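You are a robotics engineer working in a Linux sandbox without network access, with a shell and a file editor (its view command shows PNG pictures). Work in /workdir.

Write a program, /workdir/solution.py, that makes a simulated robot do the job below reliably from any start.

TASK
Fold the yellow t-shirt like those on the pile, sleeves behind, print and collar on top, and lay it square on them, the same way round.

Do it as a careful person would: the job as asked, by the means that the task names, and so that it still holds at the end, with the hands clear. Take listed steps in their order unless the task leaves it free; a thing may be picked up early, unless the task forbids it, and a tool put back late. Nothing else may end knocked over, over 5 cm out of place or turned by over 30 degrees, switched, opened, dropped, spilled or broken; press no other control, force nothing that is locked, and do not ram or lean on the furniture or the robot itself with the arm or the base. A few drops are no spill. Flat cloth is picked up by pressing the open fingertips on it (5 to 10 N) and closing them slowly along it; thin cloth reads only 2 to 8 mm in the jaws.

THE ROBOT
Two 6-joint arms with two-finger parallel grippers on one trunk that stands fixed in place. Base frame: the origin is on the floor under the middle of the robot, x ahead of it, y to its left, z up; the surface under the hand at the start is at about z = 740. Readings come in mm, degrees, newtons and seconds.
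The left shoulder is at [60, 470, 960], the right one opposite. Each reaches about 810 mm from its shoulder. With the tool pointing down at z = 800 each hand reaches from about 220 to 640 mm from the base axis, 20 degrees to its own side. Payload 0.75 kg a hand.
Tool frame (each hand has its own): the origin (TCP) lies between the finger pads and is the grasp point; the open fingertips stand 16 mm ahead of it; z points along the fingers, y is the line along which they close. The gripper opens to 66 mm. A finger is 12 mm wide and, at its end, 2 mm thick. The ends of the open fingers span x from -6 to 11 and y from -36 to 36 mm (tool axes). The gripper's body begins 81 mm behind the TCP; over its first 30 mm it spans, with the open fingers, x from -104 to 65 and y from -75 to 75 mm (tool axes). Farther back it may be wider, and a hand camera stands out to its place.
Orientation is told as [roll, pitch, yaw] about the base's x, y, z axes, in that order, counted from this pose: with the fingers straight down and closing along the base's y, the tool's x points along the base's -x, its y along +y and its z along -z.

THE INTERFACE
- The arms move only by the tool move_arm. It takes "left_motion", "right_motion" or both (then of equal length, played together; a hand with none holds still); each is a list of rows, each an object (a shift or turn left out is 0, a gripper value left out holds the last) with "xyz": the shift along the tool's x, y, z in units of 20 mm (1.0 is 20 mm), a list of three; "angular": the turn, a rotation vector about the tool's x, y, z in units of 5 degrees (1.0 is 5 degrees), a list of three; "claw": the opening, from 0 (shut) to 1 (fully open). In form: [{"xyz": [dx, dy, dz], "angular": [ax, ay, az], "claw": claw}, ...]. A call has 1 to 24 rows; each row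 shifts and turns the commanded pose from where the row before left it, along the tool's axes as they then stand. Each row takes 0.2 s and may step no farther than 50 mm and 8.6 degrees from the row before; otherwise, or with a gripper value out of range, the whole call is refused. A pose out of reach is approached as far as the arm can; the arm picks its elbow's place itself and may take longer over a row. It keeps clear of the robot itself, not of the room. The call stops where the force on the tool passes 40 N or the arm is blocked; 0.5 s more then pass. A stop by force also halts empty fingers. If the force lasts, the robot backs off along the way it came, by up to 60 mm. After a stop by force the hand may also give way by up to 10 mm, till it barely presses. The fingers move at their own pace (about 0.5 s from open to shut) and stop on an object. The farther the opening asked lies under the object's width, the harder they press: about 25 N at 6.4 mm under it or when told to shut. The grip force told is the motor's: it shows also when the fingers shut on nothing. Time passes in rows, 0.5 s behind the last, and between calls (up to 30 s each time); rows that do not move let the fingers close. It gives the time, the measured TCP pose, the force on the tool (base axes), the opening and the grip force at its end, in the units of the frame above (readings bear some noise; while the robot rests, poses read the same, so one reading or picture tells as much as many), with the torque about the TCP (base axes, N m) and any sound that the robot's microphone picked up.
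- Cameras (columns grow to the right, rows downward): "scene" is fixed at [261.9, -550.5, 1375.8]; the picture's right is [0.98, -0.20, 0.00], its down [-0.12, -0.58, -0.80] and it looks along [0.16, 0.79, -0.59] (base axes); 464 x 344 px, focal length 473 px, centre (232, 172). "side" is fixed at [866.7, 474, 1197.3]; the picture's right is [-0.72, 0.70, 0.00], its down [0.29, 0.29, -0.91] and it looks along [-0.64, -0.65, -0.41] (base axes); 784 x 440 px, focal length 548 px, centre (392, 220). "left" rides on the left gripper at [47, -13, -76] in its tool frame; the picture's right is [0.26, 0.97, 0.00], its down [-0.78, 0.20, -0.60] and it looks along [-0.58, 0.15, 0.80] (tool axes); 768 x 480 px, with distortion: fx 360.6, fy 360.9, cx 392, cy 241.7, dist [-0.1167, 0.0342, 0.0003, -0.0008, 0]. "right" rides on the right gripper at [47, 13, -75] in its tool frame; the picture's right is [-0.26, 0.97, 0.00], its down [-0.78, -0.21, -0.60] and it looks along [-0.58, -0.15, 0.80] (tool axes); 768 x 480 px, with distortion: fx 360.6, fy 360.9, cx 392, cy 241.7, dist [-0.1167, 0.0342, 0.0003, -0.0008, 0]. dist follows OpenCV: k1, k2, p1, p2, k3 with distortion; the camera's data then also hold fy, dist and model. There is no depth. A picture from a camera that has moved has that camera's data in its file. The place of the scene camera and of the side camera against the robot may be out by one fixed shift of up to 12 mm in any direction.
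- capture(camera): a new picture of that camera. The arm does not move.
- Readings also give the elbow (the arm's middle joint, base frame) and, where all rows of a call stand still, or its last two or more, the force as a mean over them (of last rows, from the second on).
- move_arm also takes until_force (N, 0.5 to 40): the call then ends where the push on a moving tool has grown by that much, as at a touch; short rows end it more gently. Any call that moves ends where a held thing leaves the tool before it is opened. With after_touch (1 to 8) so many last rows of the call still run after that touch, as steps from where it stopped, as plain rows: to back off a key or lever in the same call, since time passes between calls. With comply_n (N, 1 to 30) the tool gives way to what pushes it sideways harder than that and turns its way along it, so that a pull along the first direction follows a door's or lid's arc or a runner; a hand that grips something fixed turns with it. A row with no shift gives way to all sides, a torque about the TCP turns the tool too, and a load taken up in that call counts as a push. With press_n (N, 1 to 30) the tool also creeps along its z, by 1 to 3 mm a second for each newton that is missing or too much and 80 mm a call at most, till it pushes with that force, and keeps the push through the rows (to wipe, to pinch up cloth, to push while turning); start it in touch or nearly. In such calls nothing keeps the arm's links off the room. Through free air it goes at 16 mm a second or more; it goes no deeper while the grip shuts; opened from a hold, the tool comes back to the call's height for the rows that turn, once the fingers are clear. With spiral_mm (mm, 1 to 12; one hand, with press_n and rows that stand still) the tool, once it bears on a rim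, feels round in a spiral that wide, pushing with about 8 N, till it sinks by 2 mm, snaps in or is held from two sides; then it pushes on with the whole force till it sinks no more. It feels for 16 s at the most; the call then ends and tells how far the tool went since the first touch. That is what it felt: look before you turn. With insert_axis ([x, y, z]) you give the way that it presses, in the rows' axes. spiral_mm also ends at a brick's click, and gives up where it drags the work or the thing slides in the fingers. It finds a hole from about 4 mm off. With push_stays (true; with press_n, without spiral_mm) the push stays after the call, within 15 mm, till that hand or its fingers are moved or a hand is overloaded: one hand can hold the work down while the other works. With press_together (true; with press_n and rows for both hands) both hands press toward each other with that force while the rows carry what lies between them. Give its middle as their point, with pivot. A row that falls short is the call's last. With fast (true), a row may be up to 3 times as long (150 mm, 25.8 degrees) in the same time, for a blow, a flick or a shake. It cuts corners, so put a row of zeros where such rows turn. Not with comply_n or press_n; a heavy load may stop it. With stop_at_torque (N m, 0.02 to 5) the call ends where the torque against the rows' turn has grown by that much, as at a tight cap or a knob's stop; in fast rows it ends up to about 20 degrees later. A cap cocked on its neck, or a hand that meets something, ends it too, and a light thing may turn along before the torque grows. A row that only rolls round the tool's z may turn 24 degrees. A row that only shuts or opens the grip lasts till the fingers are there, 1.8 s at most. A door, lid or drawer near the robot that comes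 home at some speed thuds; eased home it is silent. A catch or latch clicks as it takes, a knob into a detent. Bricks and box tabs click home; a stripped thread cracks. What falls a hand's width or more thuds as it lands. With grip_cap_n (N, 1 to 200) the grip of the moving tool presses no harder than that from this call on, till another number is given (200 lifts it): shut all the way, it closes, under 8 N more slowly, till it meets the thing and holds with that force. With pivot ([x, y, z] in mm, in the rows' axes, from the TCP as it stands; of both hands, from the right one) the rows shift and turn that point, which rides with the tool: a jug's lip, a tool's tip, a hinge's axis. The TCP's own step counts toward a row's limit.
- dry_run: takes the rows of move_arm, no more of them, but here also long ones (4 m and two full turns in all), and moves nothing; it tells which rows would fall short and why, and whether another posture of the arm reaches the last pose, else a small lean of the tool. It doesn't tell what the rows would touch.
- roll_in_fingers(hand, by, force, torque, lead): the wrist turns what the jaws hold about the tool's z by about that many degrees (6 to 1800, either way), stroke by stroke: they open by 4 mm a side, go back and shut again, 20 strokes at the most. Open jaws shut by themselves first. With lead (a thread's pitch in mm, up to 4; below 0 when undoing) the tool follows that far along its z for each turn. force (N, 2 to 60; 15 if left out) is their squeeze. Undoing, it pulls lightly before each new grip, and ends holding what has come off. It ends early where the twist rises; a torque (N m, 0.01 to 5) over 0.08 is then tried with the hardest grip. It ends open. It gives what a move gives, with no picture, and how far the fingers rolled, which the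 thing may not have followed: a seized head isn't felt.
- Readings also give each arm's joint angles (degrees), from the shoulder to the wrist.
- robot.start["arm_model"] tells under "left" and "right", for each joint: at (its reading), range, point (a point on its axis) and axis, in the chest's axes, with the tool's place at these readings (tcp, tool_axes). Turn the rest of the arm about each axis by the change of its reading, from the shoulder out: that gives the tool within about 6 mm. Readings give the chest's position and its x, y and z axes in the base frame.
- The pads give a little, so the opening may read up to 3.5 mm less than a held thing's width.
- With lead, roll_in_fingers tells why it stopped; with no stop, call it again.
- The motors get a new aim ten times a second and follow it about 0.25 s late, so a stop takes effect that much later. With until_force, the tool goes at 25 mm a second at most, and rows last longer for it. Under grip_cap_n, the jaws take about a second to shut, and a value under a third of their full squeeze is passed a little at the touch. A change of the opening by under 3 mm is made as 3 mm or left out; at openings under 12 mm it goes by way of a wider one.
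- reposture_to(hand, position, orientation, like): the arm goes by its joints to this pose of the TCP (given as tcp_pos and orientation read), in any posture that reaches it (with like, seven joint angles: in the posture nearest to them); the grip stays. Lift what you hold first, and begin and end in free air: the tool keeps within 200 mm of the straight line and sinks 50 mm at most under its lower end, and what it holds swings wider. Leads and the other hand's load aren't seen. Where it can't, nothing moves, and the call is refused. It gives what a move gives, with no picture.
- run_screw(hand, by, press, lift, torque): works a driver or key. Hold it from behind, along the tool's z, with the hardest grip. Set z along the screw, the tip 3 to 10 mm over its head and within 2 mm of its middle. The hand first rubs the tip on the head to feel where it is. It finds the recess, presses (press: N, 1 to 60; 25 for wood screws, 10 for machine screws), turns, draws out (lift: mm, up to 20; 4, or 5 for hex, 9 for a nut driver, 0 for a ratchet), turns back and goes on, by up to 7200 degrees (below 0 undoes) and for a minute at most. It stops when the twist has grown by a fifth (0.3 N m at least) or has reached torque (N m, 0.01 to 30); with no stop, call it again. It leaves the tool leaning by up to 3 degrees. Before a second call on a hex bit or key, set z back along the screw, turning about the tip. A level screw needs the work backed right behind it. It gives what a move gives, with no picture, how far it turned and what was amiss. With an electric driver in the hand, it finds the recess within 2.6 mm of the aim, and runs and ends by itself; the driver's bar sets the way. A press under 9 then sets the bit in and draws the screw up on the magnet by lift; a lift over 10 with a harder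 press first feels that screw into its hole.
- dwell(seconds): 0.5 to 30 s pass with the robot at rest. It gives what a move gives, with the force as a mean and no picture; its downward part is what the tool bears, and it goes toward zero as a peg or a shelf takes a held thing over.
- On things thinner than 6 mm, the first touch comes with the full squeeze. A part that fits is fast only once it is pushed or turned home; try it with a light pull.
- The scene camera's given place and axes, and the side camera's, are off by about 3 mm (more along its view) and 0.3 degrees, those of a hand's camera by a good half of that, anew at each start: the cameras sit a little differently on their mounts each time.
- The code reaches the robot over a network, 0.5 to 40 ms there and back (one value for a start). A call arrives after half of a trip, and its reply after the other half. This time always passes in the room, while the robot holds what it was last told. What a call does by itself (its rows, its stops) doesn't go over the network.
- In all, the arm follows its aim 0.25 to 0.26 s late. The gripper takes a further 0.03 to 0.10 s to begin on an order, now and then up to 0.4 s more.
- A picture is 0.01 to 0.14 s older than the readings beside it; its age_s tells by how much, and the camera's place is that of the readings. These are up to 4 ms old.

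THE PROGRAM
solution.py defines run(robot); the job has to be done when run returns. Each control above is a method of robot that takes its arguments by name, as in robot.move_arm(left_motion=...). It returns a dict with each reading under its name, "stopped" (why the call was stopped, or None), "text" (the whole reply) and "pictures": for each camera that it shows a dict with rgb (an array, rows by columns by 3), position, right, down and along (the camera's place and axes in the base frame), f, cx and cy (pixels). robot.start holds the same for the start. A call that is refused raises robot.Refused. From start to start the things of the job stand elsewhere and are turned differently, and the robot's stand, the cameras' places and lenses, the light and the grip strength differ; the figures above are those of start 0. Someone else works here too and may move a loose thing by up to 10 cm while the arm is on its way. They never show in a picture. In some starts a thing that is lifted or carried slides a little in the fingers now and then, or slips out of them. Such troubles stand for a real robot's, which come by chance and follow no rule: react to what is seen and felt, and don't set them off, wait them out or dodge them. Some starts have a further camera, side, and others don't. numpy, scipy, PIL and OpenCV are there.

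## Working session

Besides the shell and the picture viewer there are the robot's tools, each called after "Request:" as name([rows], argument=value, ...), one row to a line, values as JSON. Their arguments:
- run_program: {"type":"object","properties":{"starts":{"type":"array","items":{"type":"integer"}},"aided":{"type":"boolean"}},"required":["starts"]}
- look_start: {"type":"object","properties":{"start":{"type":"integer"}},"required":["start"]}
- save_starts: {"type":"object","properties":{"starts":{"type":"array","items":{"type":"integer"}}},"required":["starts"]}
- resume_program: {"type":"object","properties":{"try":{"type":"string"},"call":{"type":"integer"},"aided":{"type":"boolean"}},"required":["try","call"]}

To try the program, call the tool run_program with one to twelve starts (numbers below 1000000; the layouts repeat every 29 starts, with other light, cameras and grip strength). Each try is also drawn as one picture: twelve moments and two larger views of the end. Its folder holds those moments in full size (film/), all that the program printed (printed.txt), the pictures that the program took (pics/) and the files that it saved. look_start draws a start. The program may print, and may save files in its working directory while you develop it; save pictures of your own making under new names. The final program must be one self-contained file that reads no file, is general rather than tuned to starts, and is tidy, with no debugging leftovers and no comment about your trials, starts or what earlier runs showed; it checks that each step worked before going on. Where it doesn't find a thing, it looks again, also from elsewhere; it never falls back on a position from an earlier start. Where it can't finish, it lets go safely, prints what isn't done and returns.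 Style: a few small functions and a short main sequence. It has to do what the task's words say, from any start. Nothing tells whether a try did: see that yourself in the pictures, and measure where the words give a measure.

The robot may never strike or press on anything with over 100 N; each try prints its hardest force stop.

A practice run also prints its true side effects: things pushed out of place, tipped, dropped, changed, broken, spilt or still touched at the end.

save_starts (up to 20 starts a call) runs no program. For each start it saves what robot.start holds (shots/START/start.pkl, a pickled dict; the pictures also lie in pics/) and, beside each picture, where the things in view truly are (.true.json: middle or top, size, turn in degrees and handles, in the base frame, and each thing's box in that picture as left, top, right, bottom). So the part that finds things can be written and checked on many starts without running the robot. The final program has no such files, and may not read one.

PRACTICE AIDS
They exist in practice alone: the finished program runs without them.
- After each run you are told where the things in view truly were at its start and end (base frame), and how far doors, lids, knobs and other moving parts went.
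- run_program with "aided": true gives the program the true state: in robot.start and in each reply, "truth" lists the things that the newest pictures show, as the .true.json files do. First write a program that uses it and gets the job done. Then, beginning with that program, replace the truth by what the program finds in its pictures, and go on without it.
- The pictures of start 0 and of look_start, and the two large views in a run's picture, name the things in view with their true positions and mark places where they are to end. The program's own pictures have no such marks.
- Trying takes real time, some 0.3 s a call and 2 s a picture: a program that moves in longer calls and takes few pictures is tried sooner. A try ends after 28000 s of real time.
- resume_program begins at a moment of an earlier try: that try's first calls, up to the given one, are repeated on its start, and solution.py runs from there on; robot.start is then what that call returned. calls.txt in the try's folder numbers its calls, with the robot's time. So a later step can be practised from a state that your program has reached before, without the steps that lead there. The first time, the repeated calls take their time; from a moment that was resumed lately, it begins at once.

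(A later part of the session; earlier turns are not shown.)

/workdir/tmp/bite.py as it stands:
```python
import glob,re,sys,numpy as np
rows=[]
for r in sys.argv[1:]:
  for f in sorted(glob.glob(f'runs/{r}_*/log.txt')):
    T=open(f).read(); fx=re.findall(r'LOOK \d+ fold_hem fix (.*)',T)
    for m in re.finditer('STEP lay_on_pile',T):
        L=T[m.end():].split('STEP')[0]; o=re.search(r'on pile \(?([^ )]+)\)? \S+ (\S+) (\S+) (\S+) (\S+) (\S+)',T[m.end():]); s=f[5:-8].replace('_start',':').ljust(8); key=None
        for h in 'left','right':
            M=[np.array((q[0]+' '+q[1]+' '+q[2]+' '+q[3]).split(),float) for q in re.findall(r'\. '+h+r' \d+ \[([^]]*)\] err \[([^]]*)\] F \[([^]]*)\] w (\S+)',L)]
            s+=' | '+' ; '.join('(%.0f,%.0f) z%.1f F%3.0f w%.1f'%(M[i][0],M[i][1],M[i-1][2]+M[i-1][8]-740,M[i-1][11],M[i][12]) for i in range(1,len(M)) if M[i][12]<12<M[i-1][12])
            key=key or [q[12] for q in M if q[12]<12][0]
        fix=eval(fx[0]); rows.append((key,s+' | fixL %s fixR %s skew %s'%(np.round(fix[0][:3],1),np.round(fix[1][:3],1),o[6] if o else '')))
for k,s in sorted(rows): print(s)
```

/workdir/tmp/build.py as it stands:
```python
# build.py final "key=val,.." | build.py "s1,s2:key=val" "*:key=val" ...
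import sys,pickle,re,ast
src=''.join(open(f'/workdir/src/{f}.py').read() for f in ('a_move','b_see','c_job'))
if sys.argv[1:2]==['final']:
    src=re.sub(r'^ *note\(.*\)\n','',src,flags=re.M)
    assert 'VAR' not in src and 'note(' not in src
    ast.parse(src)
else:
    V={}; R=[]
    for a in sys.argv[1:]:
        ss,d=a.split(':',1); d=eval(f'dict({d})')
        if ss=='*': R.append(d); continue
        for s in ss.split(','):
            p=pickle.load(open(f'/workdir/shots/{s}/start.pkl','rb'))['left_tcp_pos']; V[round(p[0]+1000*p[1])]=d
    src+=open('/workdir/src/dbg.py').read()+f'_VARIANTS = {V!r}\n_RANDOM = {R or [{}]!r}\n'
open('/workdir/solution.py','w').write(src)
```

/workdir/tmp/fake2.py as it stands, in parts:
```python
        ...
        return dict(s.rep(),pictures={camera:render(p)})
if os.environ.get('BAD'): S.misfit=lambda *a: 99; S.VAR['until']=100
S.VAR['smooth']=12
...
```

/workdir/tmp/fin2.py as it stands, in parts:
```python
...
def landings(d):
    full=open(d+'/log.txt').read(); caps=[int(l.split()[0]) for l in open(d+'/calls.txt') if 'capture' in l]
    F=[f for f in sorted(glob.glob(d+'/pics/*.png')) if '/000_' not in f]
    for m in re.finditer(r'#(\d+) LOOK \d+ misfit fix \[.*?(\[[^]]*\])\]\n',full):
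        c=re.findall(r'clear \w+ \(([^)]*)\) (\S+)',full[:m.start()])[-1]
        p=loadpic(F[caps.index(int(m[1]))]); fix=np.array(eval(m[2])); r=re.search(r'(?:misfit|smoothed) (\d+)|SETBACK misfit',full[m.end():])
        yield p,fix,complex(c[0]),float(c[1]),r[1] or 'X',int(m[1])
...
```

```bash
cd /workdir; sed -i "s/if os.environ.get('BAD'): S.misfit=lambda \*a: 99/if os.environ.get('BAD'): S.landing=lambda *a: (S.Frame(10+10j,S.heading(-6)),99)/" tmp/fake2.py; sed -i 's/LOOK \\d+ misfit fix/LOOK \\d+ (?:misfit|landing) fix/; s/SETBACK misfit/SETBACK landing/' tmp/fin2.py; python3 tmp/bite.py 056 057 058 | cut -c1-200; python3 tmp/build.py "*:until=700"; time python3 tmp/fake2.py 24 583-320j 12 | tail -5; grep '!!\|CRASH\|SETB' tmp/f/log.txt
```

```text
056:38   | (487,160) z21.0 F 12 w2.7 | (453,34) z26.0 F 11 w5.6 | fixL [-0.8  3.3 -2.2] fixR [ 2.5  2.1 -1.6] skew -2.0
058:118  | (493,160) z21.0 F 10 w2.9 | (474,32) z24.0 F  9 w5.4 | fixL [-1.2 -0.5  3.3] fixR [ 1.7  1.1 -1.9] skew -3.5
058:118  | (490,169) z22.0 F 11 w3.2 | (490,39) z24.0 F  5 w7.2 | fixL [-1.2 -0.5  3.3] fixR [ 1.7  1.1 -1.9] skew 0.6
057:101  | (487,161) z17.0 F  6 w3.8 | (478,37) z21.0 F  6 w5.5 | fixL [-0.3  2.2  0.2] fixR [-0.6  2.2 -2.3] skew -1.1
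058:114  | (488,133) z27.0 F 11 w3.8 | (456,13) z16.0 F  8 w4.1 | fixL [2.7 2.9 1.2] fixR [-1.1 -1.5 -1.6] skew 3.7
057:103  | (487,116) z20.0 F  8 w4.0 | (431,3) z24.0 F 10 w5.0 | fixL [-0.6  4.  -1.2] fixR [-0.3 -2.2 -0.4] skew 0.2
058:116  | (494,160) z20.0 F  8 w4.7 | (464,35) z22.0 F 14 w6.5 | fixL [-0.4  2.6 -0.4] fixR [-1.7 -0.6  2.5] skew 1.9
056:29   | (482,174) z21.0 F  8 w5.0 | (469,44) z23.0 F  2 w6.5 | fixL [-0.3  2.7 -0.7] fixR [-1.8 -0.6  2.9] skew 1.8
058:117  | (494,169) z21.0 F  6 w5.2 | (480,41) z33.0 F  9 w6.5 | fixL [-0.8  0.7 -2. ] fixR [1.2 1.2 3.9] skew -4.5
057:107  | (496,175) z17.0 F  7 w5.3 | (481,45) z21.0 F  8 w6.2 | fixL [-1.6  1.6 -1.9] fixR [-2.9 -0.5  3.1] skew -1.0
057:102  | (491,178) z19.0 F  7 w5.8 | (472,53) z18.0 F  6 w5.0 | fixL [-0.7  3.5  0.2] fixR [-0.2 -2.3 -1.6] skew 2.5
057:111  | (486,146) z24.0 F 13 w5.8 | (465,15) z26.0 F  9 w8.7 | fixL [0.3 0.6 1.2] fixR [1.  0.1 2.3] skew -1.2
056:37   | (502,185) z18.0 F  7 w5.9 | (487,55) z25.0 F  9 w5.5 | fixL [-1.6  2.5 -1.5] fixR [ 0.1  1.2 -0.9] skew -4.6
058:112  | (477,180) z23.0 F 10 w6.0 | (469,46) z26.0 F  9 w6.6 | fixL [0.3 0.1 0.2] fixR [ 0.5  1.1 -1. ] skew -0.5
056:34   | (495,186) z16.0 F  7 w6.1 | (480,57) z23.0 F  5 w6.7 | fixL [-2.1  1.2 -0.2] fixR [-1.1  0.8 -0.1] skew -4.6
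056:77   | (498,193) z21.0 F 10 w6.1 | (486,64) z23.0 F  7 w5.3 | fixL [-1.9 -2.3  1.1] fixR [-2.1 -0.9 -0.6] skew 1.5
056:36   | (487,181) z19.0 F  4 w6.3 | (485,52) z24.0 F  5 w6.6 | fixL [-2.   1.6 -2. ] fixR [ 0.4  0.6 -1.2] skew -3.4
056:41   | (498,154) z19.0 F  9 w6.3 | (478,28) z24.0 F  5 w6.3 | fixL [-0.6  3.1 -3. ] fixR [ 2.1 -1.2  1.4] skew -1.0
057:110  | (490,171) z24.0 F 13 w6.5 | (484,40) z24.0 F  3 w6.5 | fixL [1.2 0.9 0.1] fixR [-1.1 -0.8 -0.5] skew -1.6
057:108  | (500,164) z31.0 F 17 w6.6 | (483,37) z21.0 F  9 w8.3 | fixL [ 1.8 -3.1 -1. ] fixR [ 0.2 -0.8 -0.6] skew 2.0
057:106  | (496,181) z20.0 F  9 w6.7 | (479,52) z16.0 F  4 w8.2 | fixL [-1.7 -2.1  1.1] fixR [-1.8 -1.5 -0.9] skew -0.4
058:127  | (485,183) z28.0 F 17 w6.8 | (471,52) z22.0 F  8 w6.8 | fixL [ 1.3 -0.1 -0.9] fixR [-1.9 -1.3  1.4] skew 0.3
057:109  | (490,175) z25.0 F 13 w7.0 | (461,49) z27.0 F 10 w6.2 | fixL [ 1.4  1.7 -1.1] fixR [ 3.7 -0.5 -2.1] skew -0.6
058:113  | (482,177) z23.0 F 12 w7.0 | (467,51) z26.0 F 10 w6.7 | fixL [ 0.  -0.2  0. ] fixR [ 2.8 -0.6 -0.1] skew 1.4
058:119  | (501,158) z21.0 F 10 w0.0 ; (495,163) z20.0 F 12 w2.4 ; (486,163) z20.0 F 13 w4.5 | (481,33) z15.0 F  6 w7.0 | fixL [-0.2  1.2 -0. ] fixR [-1.3 -1.6 -1.6] skew 2.5
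057:111  | (487,161) z22.0 F 11 w7.1 | (471,31) z26.0 F 12 w6.0 | fixL [0.3 0.6 1.2] fixR [1.  0.1 2.3] skew 1.1
058:120  | (498,174) z20.0 F  5 w7.1 | (487,46) z23.0 F  7 w8.2 | fixL [-3.4 -1.2 -2.7] fixR [ 0.5 -0.9  1.5] skew -7.9
056:30   | (489,178) z20.0 F  8 w7.2 | (484,53) z34.0 F  9 w6.4 | fixL [-1.1  0.5 -2.1] fixR [1.5 1.2 4.5] skew -8.4
056:47   | (487,170) z24.0 F 15 w7.3 | (472,56) z20.0 F  8 w6.6 | fixL [ 0.7 -1.   1.6] fixR [-0.2 -0.8  1.7] skew -1.1
057:100  | (474,183) z24.0 F 10 w7.4 | (477,53) z25.0 F  5 w7.4 | fixL [-0.1  0.6  0.1] fixR [ 0.5 -0.2  0. ] skew -1.3
058:126  | (500,164) z18.0 F  8 w7.4 | (481,33) z19.0 F  7 w4.7 | fixL [-0.9  2.6 -0.9] fixR [ 1.7 -2.8 -1.4] skew -3.4
058:115  | (493,174) z29.0 F 18 w7.7 | (475,45) z29.0 F 13 w8.1 | fixL [ 1.2 -3.2  2.3] fixR [1.7 0.5 1.4] skew 0.3
056:35   | (491,161) z25.0 F 11 w7.8 | (476,31) z19.0 F  6 w8.5 | fixL [ 0.6 -2.1  5.1] fixR [-1.4 -1.2 -2. ] skew 0.5
056:40   | (510,134) z28.0 F 13 w7.8 | (460,12) z32.0 F 14 w6.6 | fixL [ 1.5 -0.  -1.1] fixR [-1.7 -0.8  1.7] skew 5.4
057:105  | (481,174) z25.0 F 14 w7.8 | (465,50) z21.0 F  7 w7.4 | fixL [ 0.3 -1.1  1.8] fixR [-0.2 -1.   1.3] skew 0.9
058:120  | (499,175) z19.0 F 10 w8.5 | (494,48) z25.0 F  4 w7.1 | fixL [-3.4 -1.2 -2.7] fixR [ 0.5 -0.9  1.5] skew -9.5
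056:30   | (478,182) z21.0 F  9 w8.7 | (470,54) z34.0 F 12 w7.0 | fixL [-1.1  0.5 -2.1] fixR [1.5 1.2 4.5] skew -6.7
058:120  | (499,177) z22.0 F  4 w8.8 | (484,46) z22.0 F  7 w7.5 | fixL [-3.4 -1.2 -2.7] fixR [ 0.5 -0.9  1.5] skew -10.1
The shirt lies folded on the pile, square to within 10 mm.
144s #110   !! pile right [463.2  47.4 766.    6.3  38.   71.6] 782.2
144s #110   !! pile right [463.2  47.4 755.4   6.3  38.   71.6] 771.6
145s #111   !! pile right [463.2  47.4 755.4   6.3  38.   71.6] 771.6
real	0m37.397s
user	0m38.041s
sys	0m1.337s
```

```bash
cd /workdir; BAD=1 python3 tmp/fake2.py 24 583-320j 12 | tail -3; grep 'CRASH\|SETB\|misfit' tmp/f/log.txt; python3 tmp/build.py "*:until=800"
```

```text
Setback: the shirt does not lie square on the pile
Setback: the shirt does not lie square on the pile
Setback: the shirt does not lie square on the pile
160s #121 misfit 99 (-0-4j) 1.0
184s #135 SETBACK stack the shirt does not lie square on the pile
326s #241 misfit 99 (-6-10j) 5.5
350s #255 SETBACK stack the shirt does not lie square on the pile
491s #363 misfit 99 (-9-12j) 8.0
516s #379 SETBACK stack the shirt does not lie square on the pile
658s #485 misfit 99 (-10-12j) 8.0
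682s #499 SETBACK stack the shirt does not lie square on the pile
823s #605 misfit 99 (-10-11j) 8.0
847s #619 SETBACK stack the shirt does not lie square on the pile
```

Request:
run_program(starts=[140,141,142,143,144,145,146,147,148,149,150,151])

```text
start 140: the program ran to its end; ended at 545 s after 308 calls; force stops 1, the hardest at 40 N; side effects: none; picture: runs/059_start140/film.png
truly, at the start (base frame, mm): yellow t-shirt middle [466.0, 291.0, 777.0], its own corners (two of the hem, then the upper outer ends) [[439.0, 329.0, 741.0], [477.0, 296.0, 742.0], [448.0, 187.0, 741.0], [444.0, 255.0, 741.0]], the middle of its top edge [460.0, 258.0, 801.0], 16% lying open; folded yellow t-shirt middle [432.0, -327.0, 771.0], turned -75.0 degrees; folded yellow t-shirt middle [442.0, -314.0, 750.0], turned -77.0 degrees
truly, at the end (base frame, mm): yellow t-shirt middle [421.0, -324.0, 796.0], its own corners (two of the hem, then the upper outer ends) [[528.0, -225.0, 792.0], [525.0, -358.0, 789.0], [467.0, -266.0, 798.0], [459.0, -363.0, 794.0]], the middle of its top edge [536.0, -311.0, 785.0], 25% lying open
Setback: the shirt does not lie square on the pile
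The shirt lies folded on the pile, square to within 14 mm.

start 141: the program ran to its end; ended at 205 s after 117 calls; force stops 0; side effects: none; picture: runs/059_start141/film.png
truly, at the start (base frame, mm): yellow t-shirt middle [323.0, 320.0, 777.0], its own corners (two of the hem, then the upper outer ends) [[305.0, 364.0, 741.0], [334.0, 323.0, 742.0], [281.0, 223.0, 741.0], [293.0, 290.0, 741.0]], the middle of its top edge [310.0, 290.0, 801.0], 16% lying open; folded yellow t-shirt middle [390.0, -218.0, 771.0], turned -97.0 degrees; folded yellow t-shirt middle [399.0, -221.0, 750.0], turned -100.0 degrees
truly, at the end (base frame, mm): yellow t-shirt middle [374.0, -213.0, 795.0], its own corners (two of the hem, then the upper outer ends) [[473.0, -143.0, 783.0], [459.0, -293.0, 793.0], [426.0, -186.0, 793.0], [418.0, -264.0, 792.0]], the middle of its top edge [499.0, -237.0, 781.0], 29% lying open
The shirt lies folded on the pile, square to within 8 mm.

start 142: the program ran to its end; ended at 248 s after 132 calls; force stops 1, the hardest at 40 N; side effects: none; picture: runs/059_start142/film.png
truly, at the start (base frame, mm): yellow t-shirt middle [385.0, 163.0, 777.0], its own corners (two of the hem, then the upper outer ends) [[378.0, 210.0, 741.0], [396.0, 163.0, 742.0], [320.0, 80.0, 741.0], [348.0, 141.0, 741.0]], the middle of its top edge [364.0, 137.0, 801.0], 16% lying open; folded yellow t-shirt middle [409.0, -447.0, 771.0], turned -70.0 degrees; folded yellow t-shirt middle [418.0, -435.0, 750.0], turned -72.0 degrees
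truly, at the end (base frame, mm): yellow t-shirt middle [425.0, -436.0, 794.0], its own corners (two of the hem, then the upper outer ends) [[494.0, -298.0, 780.0], [547.0, -464.0, 790.0], [456.0, -397.0, 791.0], [462.0, -447.0, 788.0]], the middle of its top edge [540.0, -413.0, 784.0], 29% lying open
The shirt lies folded on the pile, square to within 19 mm.

start 143: the program ran to its end; ended at 253 s after 147 calls; force stops 0; side effects: none; picture: runs/059_start143/film.png
truly, at the start (base frame, mm): yellow t-shirt middle [439.0, 126.0, 777.0], its own corners (two of the hem, then the upper outer ends) [[426.0, 171.0, 741.0], [450.0, 128.0, 742.0], [388.0, 34.0, 741.0], [406.0, 99.0, 741.0]], the middle of its top edge [423.0, 97.0, 801.0], 16% lying open; folded yellow t-shirt middle [440.0, -492.0, 771.0], turned -70.0 degrees; folded yellow t-shirt middle [448.0, -480.0, 750.0], turned -73.0 degrees
truly, at the end (base frame, mm): yellow t-shirt middle [417.0, -492.0, 794.0], its own corners (two of the hem, then the upper outer ends) [[521.0, -440.0, 794.0], [540.0, -529.0, 792.0], [449.0, -433.0, 805.0], [450.0, -535.0, 792.0]], the middle of its top edge [536.0, -474.0, 791.0], 26% lying open
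The shirt lies folded on the pile, square to within 17 mm.

start 144: the program ran to its end; ended at 427 s after 235 calls; force stops 1, the hardest at 40 N; side effects: none; picture: runs/059_start144/film.png
truly, at the start (base frame, mm): yellow t-shirt middle [499.0, 162.0, 777.0], its own corners (two of the hem, then the upper outer ends) [[464.0, 193.0, 741.0], [508.0, 168.0, 742.0], [503.0, 56.0, 741.0], [485.0, 121.0, 741.0]], the middle of its top edge [500.0, 128.0, 801.0], 16% lying open; folded yellow t-shirt middle [549.0, -396.0, 771.0], turned -65.0 degrees; folded yellow t-shirt middle [556.0, -388.0, 750.0], turned -68.0 degrees
truly, at the end (base frame, mm): yellow t-shirt middle [534.0, -398.0, 795.0], its own corners (two of the hem, then the upper outer ends) [[578.0, -301.0, 793.0], [682.0, -419.0, 788.0], [546.0, -344.0, 806.0], [584.0, -422.0, 787.0]], the middle of its top edge [646.0, -349.0, 783.0], 28% lying open
Setback: the collar does not show
The shirt lies folded on the pile, square to within 11 mm.

start 145: the program ran to its end; ended at 224 s after 127 calls; force stops 0; side effects: none; picture: runs/059_start145/film.png
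truly, at the start (base frame, mm): yellow t-shirt middle [474.0, 209.0, 777.0], its own corners (two of the hem, then the upper outer ends) [[443.0, 243.0, 741.0], [484.0, 215.0, 742.0], [469.0, 103.0, 741.0], [457.0, 170.0, 741.0]], the middle of its top edge [473.0, 175.0, 801.0], 16% lying open; folded yellow t-shirt middle [568.0, -474.0, 771.0], turned -65.0 degrees; folded yellow t-shirt middle [575.0, -466.0, 750.0], turned -67.0 degrees
truly, at the end (base frame, mm): yellow t-shirt middle [545.0, -484.0, 795.0], its own corners (two of the hem, then the upper outer ends) [[630.0, -355.0, 793.0], [670.0, -500.0, 792.0], [577.0, -434.0, 793.0], [587.0, -513.0, 799.0]], the middle of its top edge [653.0, -450.0, 791.0], 27% lying open
The shirt lies folded on the pile, square to within 14 mm.

start 146: the program ran to its end; ended at 388 s after 219 calls; force stops 1, the hardest at 40 N; side effects: none; picture: runs/059_start146/film.png
truly, at the start (base frame, mm): yellow t-shirt middle [458.0, 349.0, 777.0], its own corners (two of the hem, then the upper outer ends) [[438.0, 392.0, 741.0], [469.0, 352.0, 742.0], [420.0, 250.0, 741.0], [429.0, 317.0, 741.0]], the middle of its top edge [446.0, 318.0, 801.0], 16% lying open; folded yellow t-shirt middle [492.0, -262.0, 771.0], turned -58.0 degrees; folded yellow t-shirt middle [497.0, -253.0, 750.0], turned -61.0 degrees
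truly, at the end (base frame, mm): yellow t-shirt middle [471.0, -273.0, 793.0], its own corners (two of the hem, then the upper outer ends) [[552.0, -167.0, 787.0], [601.0, -278.0, 790.0], [485.0, -224.0, 801.0], [534.0, -305.0, 793.0]], the middle of its top edge [586.0, -246.0, 796.0], 27% lying open
Setback: stopped in row 7 (right hand): the force on the tool passed its limit at 40 N (the readings are from after the stop); the commanded pose is now the measured one
The shirt lies folded on the pile, square to within 19 mm.

start 147: the program ran to its end; ended at 225 s after 125 calls; force stops 0; side effects: none; picture: runs/059_start147/film.png
truly, at the start (base frame, mm): yellow t-shirt middle [355.0, 196.0, 777.0], its own corners (two of the hem, then the upper outer ends) [[330.0, 236.0, 741.0], [366.0, 200.0, 742.0], [331.0, 93.0, 741.0], [331.0, 161.0, 741.0]], the middle of its top edge [348.0, 163.0, 801.0], 16% lying open; folded yellow t-shirt middle [457.0, -495.0, 771.0], turned -98.0 degrees; folded yellow t-shirt middle [466.0, -499.0, 750.0], turned -100.0 degrees
truly, at the end (base frame, mm): yellow t-shirt middle [457.0, -493.0, 792.0], its own corners (two of the hem, then the upper outer ends) [[590.0, -401.0, 783.0], [551.0, -607.0, 779.0], [509.0, -462.0, 793.0], [490.0, -523.0, 787.0]], the middle of its top edge [575.0, -527.0, 782.0], 30% lying open
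The shirt lies folded on the pile, square to within 19 mm.

start 148: the program ran to its end; ended at 217 s after 121 calls; force stops 0; side effects: none; picture: runs/059_start148/film.png
truly, at the start (base frame, mm): yellow t-shirt middle [432.0, 243.0, 777.0], its own corners (two of the hem, then the upper outer ends) [[409.0, 284.0, 741.0], [443.0, 247.0, 742.0], [403.0, 141.0, 741.0], [406.0, 209.0, 741.0]], the middle of its top edge [423.0, 211.0, 801.0], 16% lying open; folded yellow t-shirt middle [426.0, -431.0, 771.0], turned -68.0 degrees; folded yellow t-shirt middle [434.0, -420.0, 750.0], turned -71.0 degrees
truly, at the end (base frame, mm): yellow t-shirt middle [412.0, -437.0, 795.0], its own corners (two of the hem, then the upper outer ends) [[452.0, -321.0, 786.0], [521.0, -479.0, 786.0], [455.0, -388.0, 793.0], [470.0, -420.0, 786.0]], the middle of its top edge [535.0, -402.0, 783.0], 29% lying open
The shirt lies folded on the pile, square to within 17 mm.

start 149: the program ran to its end; ended at 601 s after 324 calls; force stops 0; side effects: none; picture: runs/059_start149/film.png
truly, at the start (base frame, mm): yellow t-shirt middle [354.0, 169.0, 777.0], its own corners (two of the hem, then the upper outer ends) [[341.0, 215.0, 741.0], [365.0, 170.0, 742.0], [302.0, 77.0, 741.0], [321.0, 142.0, 741.0]], the middle of its top edge [338.0, 140.0, 801.0], 16% lying open; folded yellow t-shirt middle [437.0, -351.0, 771.0], turned -97.0 degrees; folded yellow t-shirt middle [446.0, -355.0, 750.0], turned -100.0 degrees
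truly, at the end (base frame, mm): yellow t-shirt middle [421.0, -338.0, 795.0], its own corners (two of the hem, then the upper outer ends) [[556.0, -260.0, 790.0], [496.0, -422.0, 785.0], [482.0, -309.0, 804.0], [466.0, -382.0, 786.0]], the middle of its top edge [527.0, -389.0, 783.0], 27% lying open
Setback: the shirt does not lie square on the pile
The shirt lies folded on the pile, square to within 21 mm.

start 150: the program ran to its end; ended at 215 s after 117 calls; force stops 0; side effects: none; picture: runs/059_start150/film.png
truly, at the start (base frame, mm): yellow t-shirt middle [359.0, 240.0, 777.0], its own corners (two of the hem, then the upper outer ends) [[345.0, 285.0, 741.0], [370.0, 241.0, 742.0], [308.0, 147.0, 741.0], [326.0, 212.0, 741.0]], the middle of its top edge [343.0, 211.0, 801.0], 16% lying open; folded yellow t-shirt middle [460.0, -322.0, 771.0], turned -79.0 degrees; folded yellow t-shirt middle [471.0, -310.0, 750.0], turned -82.0 degrees
truly, at the end (base frame, mm): yellow t-shirt middle [458.0, -320.0, 796.0], its own corners (two of the hem, then the upper outer ends) [[574.0, -233.0, 780.0], [566.0, -349.0, 794.0], [505.0, -275.0, 801.0], [490.0, -351.0, 792.0]], the middle of its top edge [575.0, -316.0, 790.0], 25% lying open
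The shirt lies folded on the pile, square to within 9 mm.

start 151: the program ran to its end; ended at 480 s after 272 calls; force stops 0; side effects: none; picture: runs/059_start151/film.png
truly, at the start (base frame, mm): yellow t-shirt middle [409.0, 224.0, 777.0], its own corners (two of the hem, then the upper outer ends) [[385.0, 264.0, 741.0], [420.0, 228.0, 742.0], [381.0, 122.0, 741.0], [384.0, 190.0, 741.0]], the middle of its top edge [400.0, 192.0, 801.0], 16% lying open
truly, at the end (base frame, mm): yellow t-shirt middle [515.0, -399.0, 793.0], its own corners (two of the hem, then the upper outer ends) [[624.0, -309.0, 791.0], [618.0, -437.0, 787.0], [567.0, -348.0, 793.0], [565.0, -433.0, 791.0]], the middle of its top edge [633.0, -358.0, 786.0], 28% lying open
Setback: the shirt does not lie square on the pile
The shirt lies folded on the pile, square to within 12 mm.
```

```bash
cd /workdir; python3 tmp/fin2.py 059 5 1.05; for s in 140 142 144 146 149 151; do echo == $s; grep -h "cuff\|diagonal\| flat \| strip \|bundle\|on pile\|misfit [0-9]\|SETBACK\|!!" runs/059_start$s/log.txt | cut -c1-190; done
```

```text
== 140
16s #11 cuff 7.6 (390+285j) 28480.0
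57s #31 diagonal True False -130.1 122488.0
77s #43 flat True (419+339j) -87.9 -90.3 101.1 6.2 (464+164j)
99s #55 flat False (415+405j) -97.7 -90.6 102.5 20.1 (484+117j)
116s #66 strip (408+165j) 81.5 (462.5 179.5 22.3) 170.7 205.0
139s #78 bundle (388+72j) 76.7 (234.4 200.1 4.6)
153s #86 bundle (375+103j) 169.6 (221.1 208.7 6.1)
163s #94 bundle (384+111j) 169.5 (222.4 207.9 5.9)
178s #104 bundle (384+109j) 169.5 (223.1 210.4 5.7)
210s #120 on pile (-20-8j) (-3-17j) -143.2 115.0 -93.0 119.4 -0.4 (254.7 207.9 2.5)
210s #120 misfit 21.2 (-0-4j) 1.0
248s #140 SETBACK stack the shirt does not lie square on the pile
256s #148 cuff 6.8 (467+259j) 43008.0
282s #161 !! stopped in row 1 (right hand): the force on the tool passed its limit at 40 N (the readings are from after the stop); the commanded pose is now the measured one []
296s #170 diagonal False False 7.3 100748.0
301s #176 cuff 8.2 (479-66j) 107960.0
339s #196 diagonal False False 143.8 91688.0
349s #202 cuff 7.8 (545+98j) 91672.0
388s #222 diagonal True False -128.9 111296.0
411s #234 flat True (410+347j) -84.0 -90.9 96.4 4.3 (449+210j)
438s #246 flat False (395+405j) -91.4 -89.9 103.6 7.8 (491+135j)
454s #257 strip (393+160j) 84.2 (465.0 186.8 12.2) 158.3 194.0
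474s #269 bundle (380+68j) 80.5 (233.6 193.3 4.1)
487s #277 bundle (377+107j) 173.4 (222.5 195.1 5.7)
503s #287 bundle (377+106j) 173.0 (222.8 196.8 5.9)
531s #303 on pile (-11-19j) (-2-10j) -131.8 114.0 -108.5 98.3 -0.1 (242.8 201.9 4.1)
531s #303 misfit 13.9 (11-10j) 1.3
== 142
14s #11 cuff 7.0 (355+214j) 26700.0
60s #31 diagonal True False -135.4 118200.0
87s #43 flat True (432+342j) -84.0 -91.0 93.5 22.5 (456+189j)
113s #55 flat False (415+371j) -93.4 -92.4 95.9 24.2 (488+156j)
129s #66 strip (416+125j) 82.0 (465.9 202.0 24.3) 192.1 224.6
151s #78 bundle (386+21j) 82.3 (245.9 223.4 19.8)
164s #86 bundle (373+108j) 174.9 (240.8 219.2 10.5)
174s #94 bundle (378+115j) 172.8 (242.5 221.0 9.4)
191s #105 bundle (378+114j) 172.6 (242.7 221.2 9.6)
223s #121 on pile (3-19j) (-1-7j) -116.5 121.7 -112.9 126.0 1.0 (234.5 228.7 7.4)
223s #121 misfit 18.5 (-0-4j) 1.0
230s #123 !! stopped in row 7 (right hand): the force on the tool passed its limit at 40 N (the readings are from after the stop); the commanded pose is now the measured one []
== 144
14s #11 cuff 5.9 (432+175j) 25248.0
52s #31 diagonal True False -134.3 106316.0
75s #43 flat True (425+344j) -83.7 -89.6 94.7 14.7 (466+164j)
100s #55 SETBACK fold_near_side the collar does not show
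108s #63 cuff 7.3 (355+327j) 124960.0
154s #83 diagonal True False 135.6 119396.0
158s #89 cuff 7.0 (595+212j) 119912.0
203s #109 diagonal False False -175.6 123900.0
208s #115 cuff 7.4 (339-131j) 123160.0
215s #119 !! stopped in row 1 (left hand): the force on the tool passed its limit at 40 N (the readings are from after the stop); the commanded pose is now the measured one []
249s #137 diagonal True True -133.5 117040.0
272s #149 flat False (425+346j) -84.3 -90.3 91.9 14.5 (459+156j)
297s #161 flat True (397+339j) -95.4 -88.8 99.8 14.9 (479+87j)
322s #173 flat False (393+372j) -87.8 -89.2 98.8 8.6 (479+163j)
336s #184 strip (412+130j) 85.8 (466.6 197.7 10.5) 191.9 201.2
356s #196 bundle (399+33j) 80.6 (239.6 208.6 6.8)
369s #204 bundle (381+120j) 171.7 (231.6 209.2 9.2)
383s #214 bundle (381+119j) 172.3 (231.2 209.1 8.3)
414s #230 on pile (8-11j) (-2-6j) -133.1 117.4 -109.0 108.9 2.1 (243.6 210.3 5.5)
414s #230 misfit 11.1 (-0-4j) 1.0
== 146
15s #11 cuff 7.2 (384+356j) 27648.0
56s #31 diagonal True False -134.9 108256.0
76s #43 flat True (432+394j) -85.5 -93.8 94.5 19.0 (457+182j)
98s #55 flat False (414+410j) -98.0 -92.9 97.0 10.7 (485+145j)
110s #60 !! stopped in row 7 (right hand): the force on the tool passed its limit at 40 N (the readings are from after the stop); the commanded pose is now the measured one []
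110s #60 SETBACK fold_far_side stopped in row 7 (right hand): the force on the tool passed its limit at 40 N (the readings are from after the stop); the commanded pose is now the measured on
128s #74 cuff 5.5 (419-67j) 45400.0
169s #94 diagonal False True -95.5 102764.0
174s #100 cuff 4.2 (501-12j) 102800.0
213s #120 diagonal True True -146.1 121228.0
231s #128 !! None ['left hand out of reach, approached as far as the arm can: row 1 (row 1: joint 6 at its end (1 is at the shoulder); short by 19.0 mm and 2.0 degrees)']
236s #133 flat False (429+386j) -85.5 -90.9 90.3 13.0 (462+163j)
258s #145 flat True (411+406j) -95.3 -90.7 102.8 12.0 (491+108j)
281s #157 flat False (416+415j) -92.1 -92.7 100.0 8.0 (484+152j)
297s #168 strip (403+166j) 82.7 (472.3 178.0 15.2) 150.3 197.8
323s #180 bundle (378+85j) 81.0 (243.9 197.1 15.2)
336s #188 bundle (387+121j) 174.5 (230.8 202.6 11.6)
349s #198 bundle (386+120j) 175.3 (229.2 202.6 12.3)
376s #214 on pile (-17-7j) (-1-6j) -141.3 113.1 -100.2 114.6 -3.1 (240.2 212.1 5.7)
376s #214 misfit 19.3 (-0-4j) 1.0
== 149
14s #11 cuff 6.7 (300+218j) 27004.0
60s #31 diagonal True False -136.8 121860.0
80s #43 flat True (416+359j) -86.9 -93.3 84.7 3.1 (454+218j)
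111s #55 flat False (412+414j) -97.5 -91.9 103.4 5.9 (501+135j)
127s #66 strip (392+162j) 82.5 (474.1 185.2 16.8) 162.2 207.0
149s #78 bundle (380+66j) 80.2 (241.1 205.3 11.1)
162s #86 bundle (383+130j) 174.6 (241.0 205.4 13.9)
177s #96 bundle (384+129j) 174.3 (239.8 207.2 16.0)
204s #112 on pile -6j (-2-11j) -135.0 134.8 -115.1 106.0 -8.7 (241.0 213.5 7.3)
204s #112 misfit 26.2 (-0-4j) 1.0
243s #132 SETBACK stack the shirt does not lie square on the pile
251s #140 cuff 7.0 (386+291j) 35508.0
294s #160 diagonal False False 11.5 105036.0
299s #166 cuff 6.0 (524+211j) 103020.0
343s #186 diagonal True False -118.5 91092.0
348s #192 cuff 8.0 (333+266j) 92216.0
390s #212 diagonal True True 139.2 121068.0
440s #238 diagonal True False -142.5 120684.0
464s #250 flat True (409+341j) -92.0 -95.5 83.3 5.5 (446+198j)
490s #262 flat False (411+405j) -98.6 -93.5 100.2 6.6 (492+147j)
505s #273 strip (394+157j) 80.2 (464.7 183.2 13.3) 158.0 204.5
530s #285 bundle (373+71j) 79.9 (243.4 201.9 2.9)
543s #293 bundle (388+117j) 175.1 (234.5 199.9 10.5)
557s #303 bundle (388+116j) 175.0 (234.9 200.6 10.4)
587s #319 on pile (-8-28j) (-3-10j) -132.4 119.0 -119.2 114.4 -2.5 (238.9 220.7 10.6)
587s #319 misfit 21.4 (1-5j) 7.5
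== 151
14s #11 cuff 7.1 (349+261j) 28612.0
55s #31 diagonal True False -136.5 111068.0
80s #43 flat True (431+340j) -85.9 -91.7 109.2 5.5 (458+173j)
103s #55 flat False (409+405j) -95.8 -91.1 108.4 6.8 (499+138j)
120s #66 strip (394+155j) 82.3 (479.3 183.4 10.7) 167.2 197.3
143s #78 bundle (377+56j) 80.1 (249.9 205.3 5.4)
156s #86 bundle (371+112j) 171.6 (239.9 209.1 4.6)
170s #96 bundle (371+111j) 171.7 (239.9 209.8 4.7)
202s #112 on pile (18+22j) (-1-10j) -122.7 128.9 -104.3 121.8 4.9 (243.3 209.3 6.6)
202s #112 misfit 21.5 (-0-4j) 1.0
240s #132 SETBACK stack the shirt does not lie square on the pile
248s #140 cuff 7.4 (391+303j) 39248.0
285s #160 diagonal False False 147.4 113940.0
290s #166 cuff 4.0 (561+215j) 112256.0
328s #186 diagonal True False -142.4 115940.0
349s #198 flat True (405+347j) -83.3 -91.8 78.7 16.2 (450+198j)
371s #210 flat False (423+404j) -99.5 -91.7 114.6 6.7 (502+132j)
387s #221 strip (400+150j) 82.2 (478.8 192.5 16.0) 173.9 211.1
408s #233 bundle (383+43j) 78.9 (242.0 207.3 7.4)
421s #241 bundle (378+118j) 172.4 (242.5 210.2 6.7)
437s #251 bundle (378+118j) 172.5 (242.5 210.6 6.5)
466s #267 on pile (-9+2j) (-0-6j) -134.5 116.5 -109.8 108.0 -1.4 (244.3 214.5 3.8)
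466s #267 misfit 12.5 (-10-6j) -2.7
```

View /workdir/tmp/a.png

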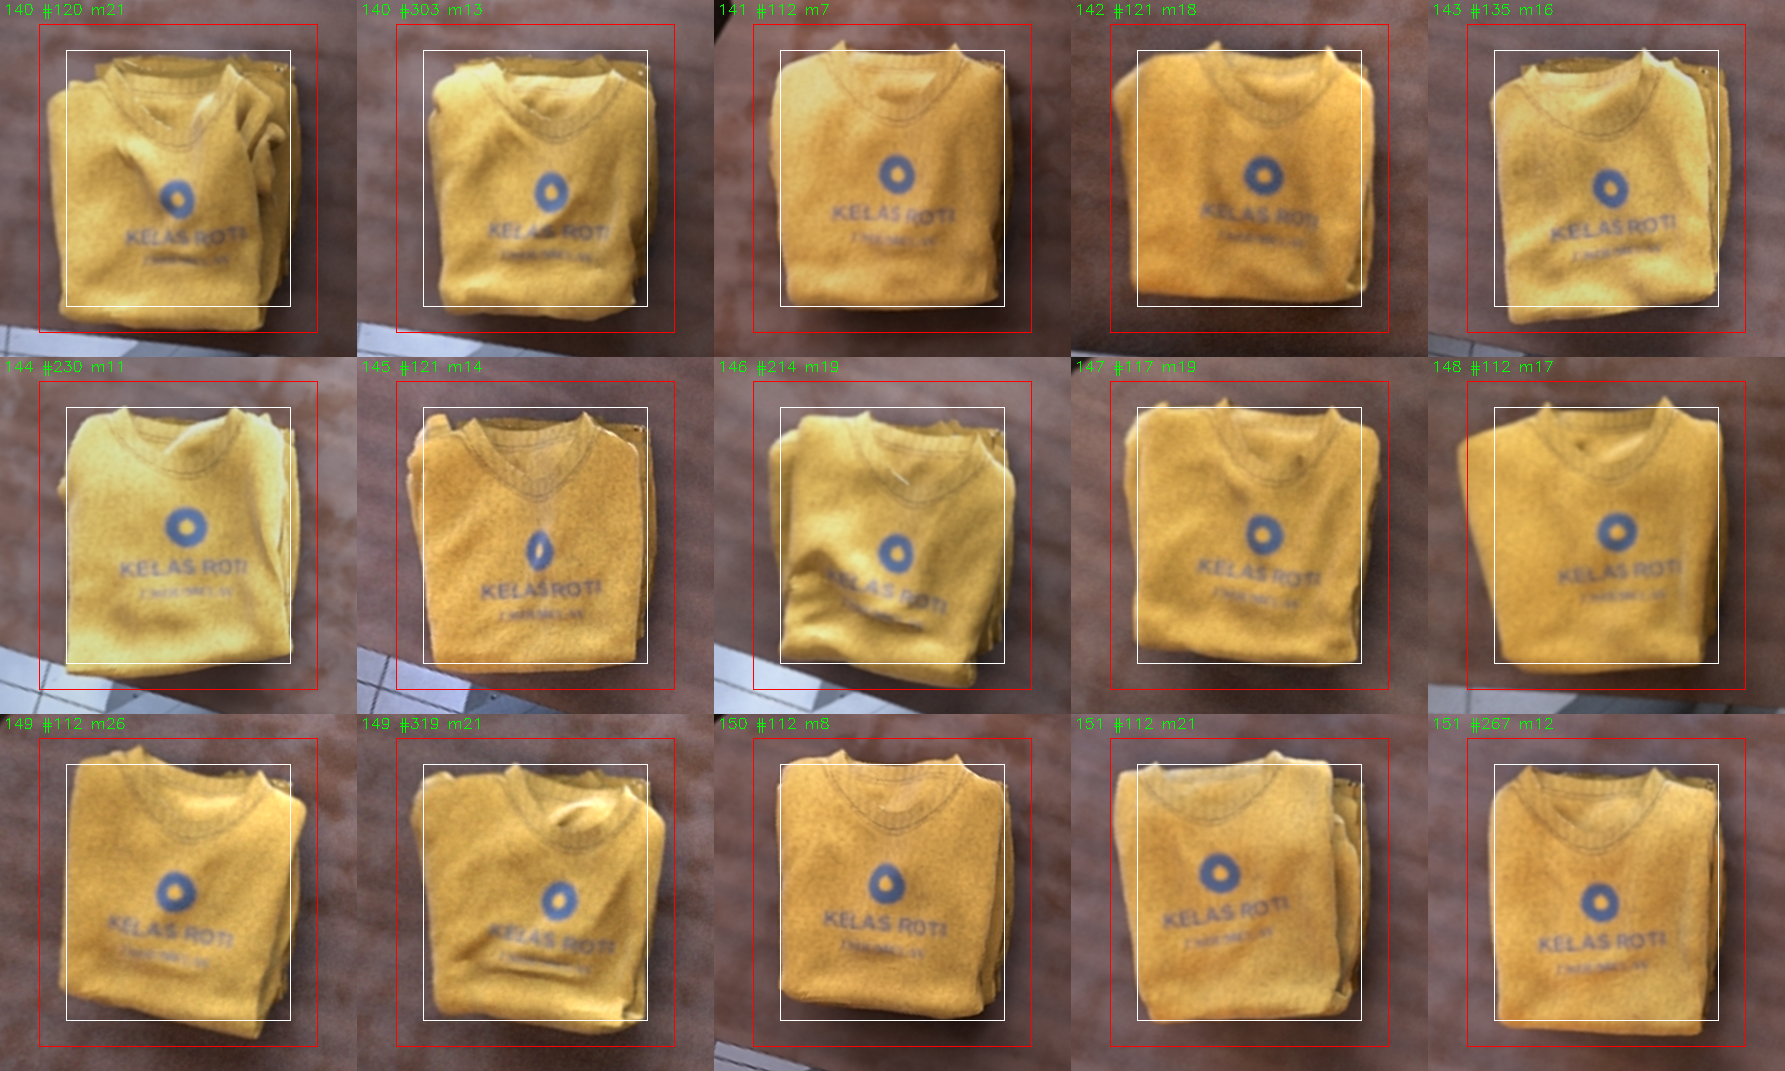

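```bash
cd /workdir; cat tmp/st.py; cat tmp/fin2.py; grep -h "laden" runs/059_start*/log.txt | cut -c1-120; python3 tmp/st.py 059
```

```text
# strips with the collar's offset, next to the landing they led to
import sys; sys.path.insert(0,'/workdir/tmp'); from t7 import *
from fin2 import landings
L=[]
for r in sys.argv[1:]:
  for d in sorted(glob.glob(f'runs/{r}_*')):
    full=open(d+'/log.txt').read()
    for k,step,spec,pre in looks(d):
        if step!='fold_hem': continue
        rest=full[len(pre):]; o=re.search(r'on pile \(?([^ )]+)\)? \S+ (\S+) (\S+) (\S+) (\S+) (\S+)|STEP lay_out',rest)
        if not o or not o[1]: continue
        m=re.search(r'strip \((\S+)\) (\S+)',rest); c=complex(m[1]); ax=heading(float(m[2]))
        t=Top(views(spec),4,9999); mask=min(patches(t.cloth,30000),key=lambda q:abs(GRID[q].mean()-c)); line=outline(mask)
        og,axs,fine=matches(line,COLLAR[:-1]); fine=np.where(((og-c)/ax).real>190,fine,99); i=fine.argmin(); z=(line-og[i])/ax
        sh=z.imag[abs(z.real+75)<15]; mid=z.imag[abs(z.real+230)<15]
        fl=re.findall(r' flat (\w+) \S+ (\S+) (\S+) (\S+)',pre[pre.rfind('STEP fold_near_side'):])
        w=re.findall(r'\. left \d+ .* w (\S+)',rest[rest.find('STEP lay_on_pile'):o.start()]); w=[float(x) for x in w if float(x)<12]
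        ring=complex(o[1]); mc=(float(o[4])+float(o[5]))/2
        print(d[5:].ljust(13),len(fl),'half',fl[-1][3].rjust(5),'fit %.1f near %.0f far %.0f | mid %.0f %.0f | axis %.0f | wL %.1f ring %.0f rel %.0f'%(fine[i],sh.max(),-sh.min(),mid.max(),-mid.min(),bearing(-axs[i]/ax),w[-1],ring.imag,ring.imag-mc))
        im=cv2.imread(glob.glob(f'{d}/top{k:02d}_*')[0]); sc=.62; a,b=np.indices((int(520*sc),int(260*sc))); zz=(c+ax*((260-a/sc)+1j*(130-b/sc))-(120-780j))/2
        q=cv2.remap(im,zz.imag.astype('f4'),zz.real.astype('f4'),cv2.INTER_CUBIC); q=np.clip(q*(225/np.percentile(q[...,2],90)),0,255).astype('u1')
        cv2.putText(q,f"{d.split('start')[1]} t{len(fl)} {ring.imag-mc:.0f}",(3,12),0,.5,(0,255,0)); L.append(q)
cv2.imwrite('tmp/a.png',grid(L,12))
# fin2.py RUN cols scale starts... : every landing on the pile
import sys,glob,re,cv2,numpy as np,os
sys.path.insert(0,'/workdir/tmp'); from geo import *
def landings(d):
    full=open(d+'/log.txt').read(); caps=[int(l.split()[0]) for l in open(d+'/calls.txt') if 'capture' in l]
    F=[f for f in sorted(glob.glob(d+'/pics/*.png')) if '/000_' not in f]
    for m in re.finditer(r'#(\d+) LOOK \d+ (?:misfit|landing) fix \[.*?(\[[^]]*\])\]\n',full):
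        c=re.findall(r'clear \w+ \(([^)]*)\) (\S+)',full[:m.start()])[-1]
        p=loadpic(F[caps.index(int(m[1]))]); fix=np.array(eval(m[2])); r=re.search(r'(?:misfit|smoothed) (\d+)|SETBACK landing',full[m.end():])
        yield p,fix,complex(c[0]),float(c[1]),r[1] or 'X',int(m[1])
if __name__=='__main__':
  run,cols,sc=sys.argv[1],int(sys.argv[2]),float(sys.argv[3]); L=[]
  for s in sys.argv[4:] or [f.split('start')[1] for f in sorted(glob.glob(f'runs/{run}_start*'))]:
    for p,fix,c,h,res,n in landings(f'runs/{run}_start{s}'):
        ax=cv2.Rodrigues(np.radians(fix[:3]))[0].T@np.array([p[x] for x in('right','down','along')])
        p.update(position=p['position']+fix[3:],right=ax[0],down=ax[1],along=ax[2])
        R=int(os.environ.get("R",170)); i,j=np.indices((int(2*R*sc),)*2); z=c+np.exp(1j*np.radians(h))*((R-i/sc)+1j*(R-j/sc))
        uv=np.nan_to_num(project(p,np.stack([z.real,z.imag,np.full(z.shape,793.)],-1)),nan=-9).astype('f4')
        im=cv2.remap(p['rgb'],uv[...,0],uv[...,1],cv2.INTER_CUBIC)[...,::-1].copy(); im=np.clip(im*(215/np.percentile(im[...,2],90)),0,255).astype('u1')
        for g,col in (0,(255,255,255)),(25,(0,0,255)): cv2.rectangle(im,(int((R-107-g)*sc),int((R-122-g)*sc)),(int((R+107+g)*sc),int((R+122+g)*sc)),col,1)
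        cv2.putText(im,f'{s} #{n} m{res}',(3,14),0,.5,(0,255,0)); L.append(im)
  cv2.imwrite('tmp/a.png',grid(L,cols))
248s #140 laden True (437-328j) 11.3 (228.2 204.3 1.4)
545s #308 laden True (430-321j) 9.5 (244.8 208.9 4.4)
205s #117 laden True (383-213j) -8.6 (248.3 220.0 5.8)
234s #126 laden True (377-150j) 6.0 (240.2 239.2 8.2)
248s #132 laden True (432-435j) 20.7 (237.6 237.7 9.7)
246s #141 laden False (430-491j) 6.0 (251.9 207.3 2.7)
248s #143 laden False (429-492j) 6.3 (249.0 205.3 2.6)
250s #145 laden False (429-492j) 6.5 (249.1 205.6 2.5)
253s #147 laden False (432-492j) 6.0 (254.3 204.4 3.0)
427s #235 laden True (541-399j) 26.3 (234.9 208.6 15.0)
224s #127 laden True (550-485j) 20.7 (240.2 219.7 5.2)
388s #219 laden True (477-269j) 22.8 (244.6 225.7 5.2)
223s #123 laden False (461-489j) -10.6 (242.2 238.9 6.1)
225s #125 laden True (460-489j) -10.2 (240.7 236.9 6.9)
213s #117 laden False (414-431j) 18.4 (251.2 238.1 4.4)
215s #119 laden False (415-432j) 17.8 (252.4 234.5 5.4)
217s #121 laden True (415-432j) 18.0 (252.5 234.4 5.5)
243s #132 laden True (428-356j) -12.2 (230.7 205.0 1.2)
601s #324 laden True (417-344j) -13.7 (252.3 228.8 9.8)
215s #117 laden True (458-323j) 4.1 (243.2 217.9 4.0)
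240s #132 laden True (524-402j) 13.6 (225.2 204.4 1.5)
480s #272 laden True (518-393j) 10.1 (246.9 225.2 4.1)
059_start140  2 half 102.5 fit 2.1 near 109 far 96 | mid 86 91 | axis 4 | wL 5.3 ring -8 rel -21
059_start140  2 half 103.6 fit 3.1 near 110 far 85 | mid 105 81 | axis 8 | wL 6.4 ring -19 rel -14
059_start141  2 half 112.8 fit 2.5 near 113 far 100 | mid 102 93 | axis 2 | wL 5.5 ring -8 rel -12
059_start142  2 half  95.9 fit 1.7 near 113 far 114 | mid 81 113 | axis 6 | wL 6.8 ring -19 rel -26
059_start143  2 half 104.4 fit 2.6 near 108 far 96 | mid 95 94 | axis 2 | wL 6.1 ring -8 rel -8
059_start144  3 half  98.8 fit 3.4 near 107 far 94 | mid 105 92 | axis 8 | wL 7.2 ring -11 rel -11
059_start145  2 half 104.1 fit 2.4 near 108 far 93 | mid 103 87 | axis 4 | wL 3.9 ring -9 rel -18
059_start146  3 half 100.0 fit 2.3 near 106 far 93 | mid 93 80 | axis 6 | wL 7.4 ring -7 rel -14
059_start147  2 half 112.7 fit 2.1 near 111 far 101 | mid 98 93 | axis 1 | wL 5.8 ring -17 rel -14
059_start148  2 half 102.7 fit 2.5 near 102 far 109 | mid 76 107 | axis 3 | wL 4.3 ring -14 rel -20
059_start149  2 half 103.4 fit 2.0 near 104 far 103 | mid 91 93 | axis 2 | wL 6.6 ring -6 rel -1
059_start149  2 half 100.2 fit 3.1 near 100 far 107 | mid 85 93 | axis 6 | wL 7.8 ring -28 rel -26
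059_start150  2 half 108.6 fit 2.6 near 109 far 96 | mid 102 78 | axis -3 | wL 5.9 ring -3 rel -8
059_start151  2 half 108.4 fit 2.3 near 110 far 89 | mid 97 85 | axis 1 | wL 5.0 ring 22 rel 13
059_start151  2 half 114.6 fit 3.3 near 115 far 98 | mid 96 93 | axis 1 | wL 5.3 ring 2 rel 3
```

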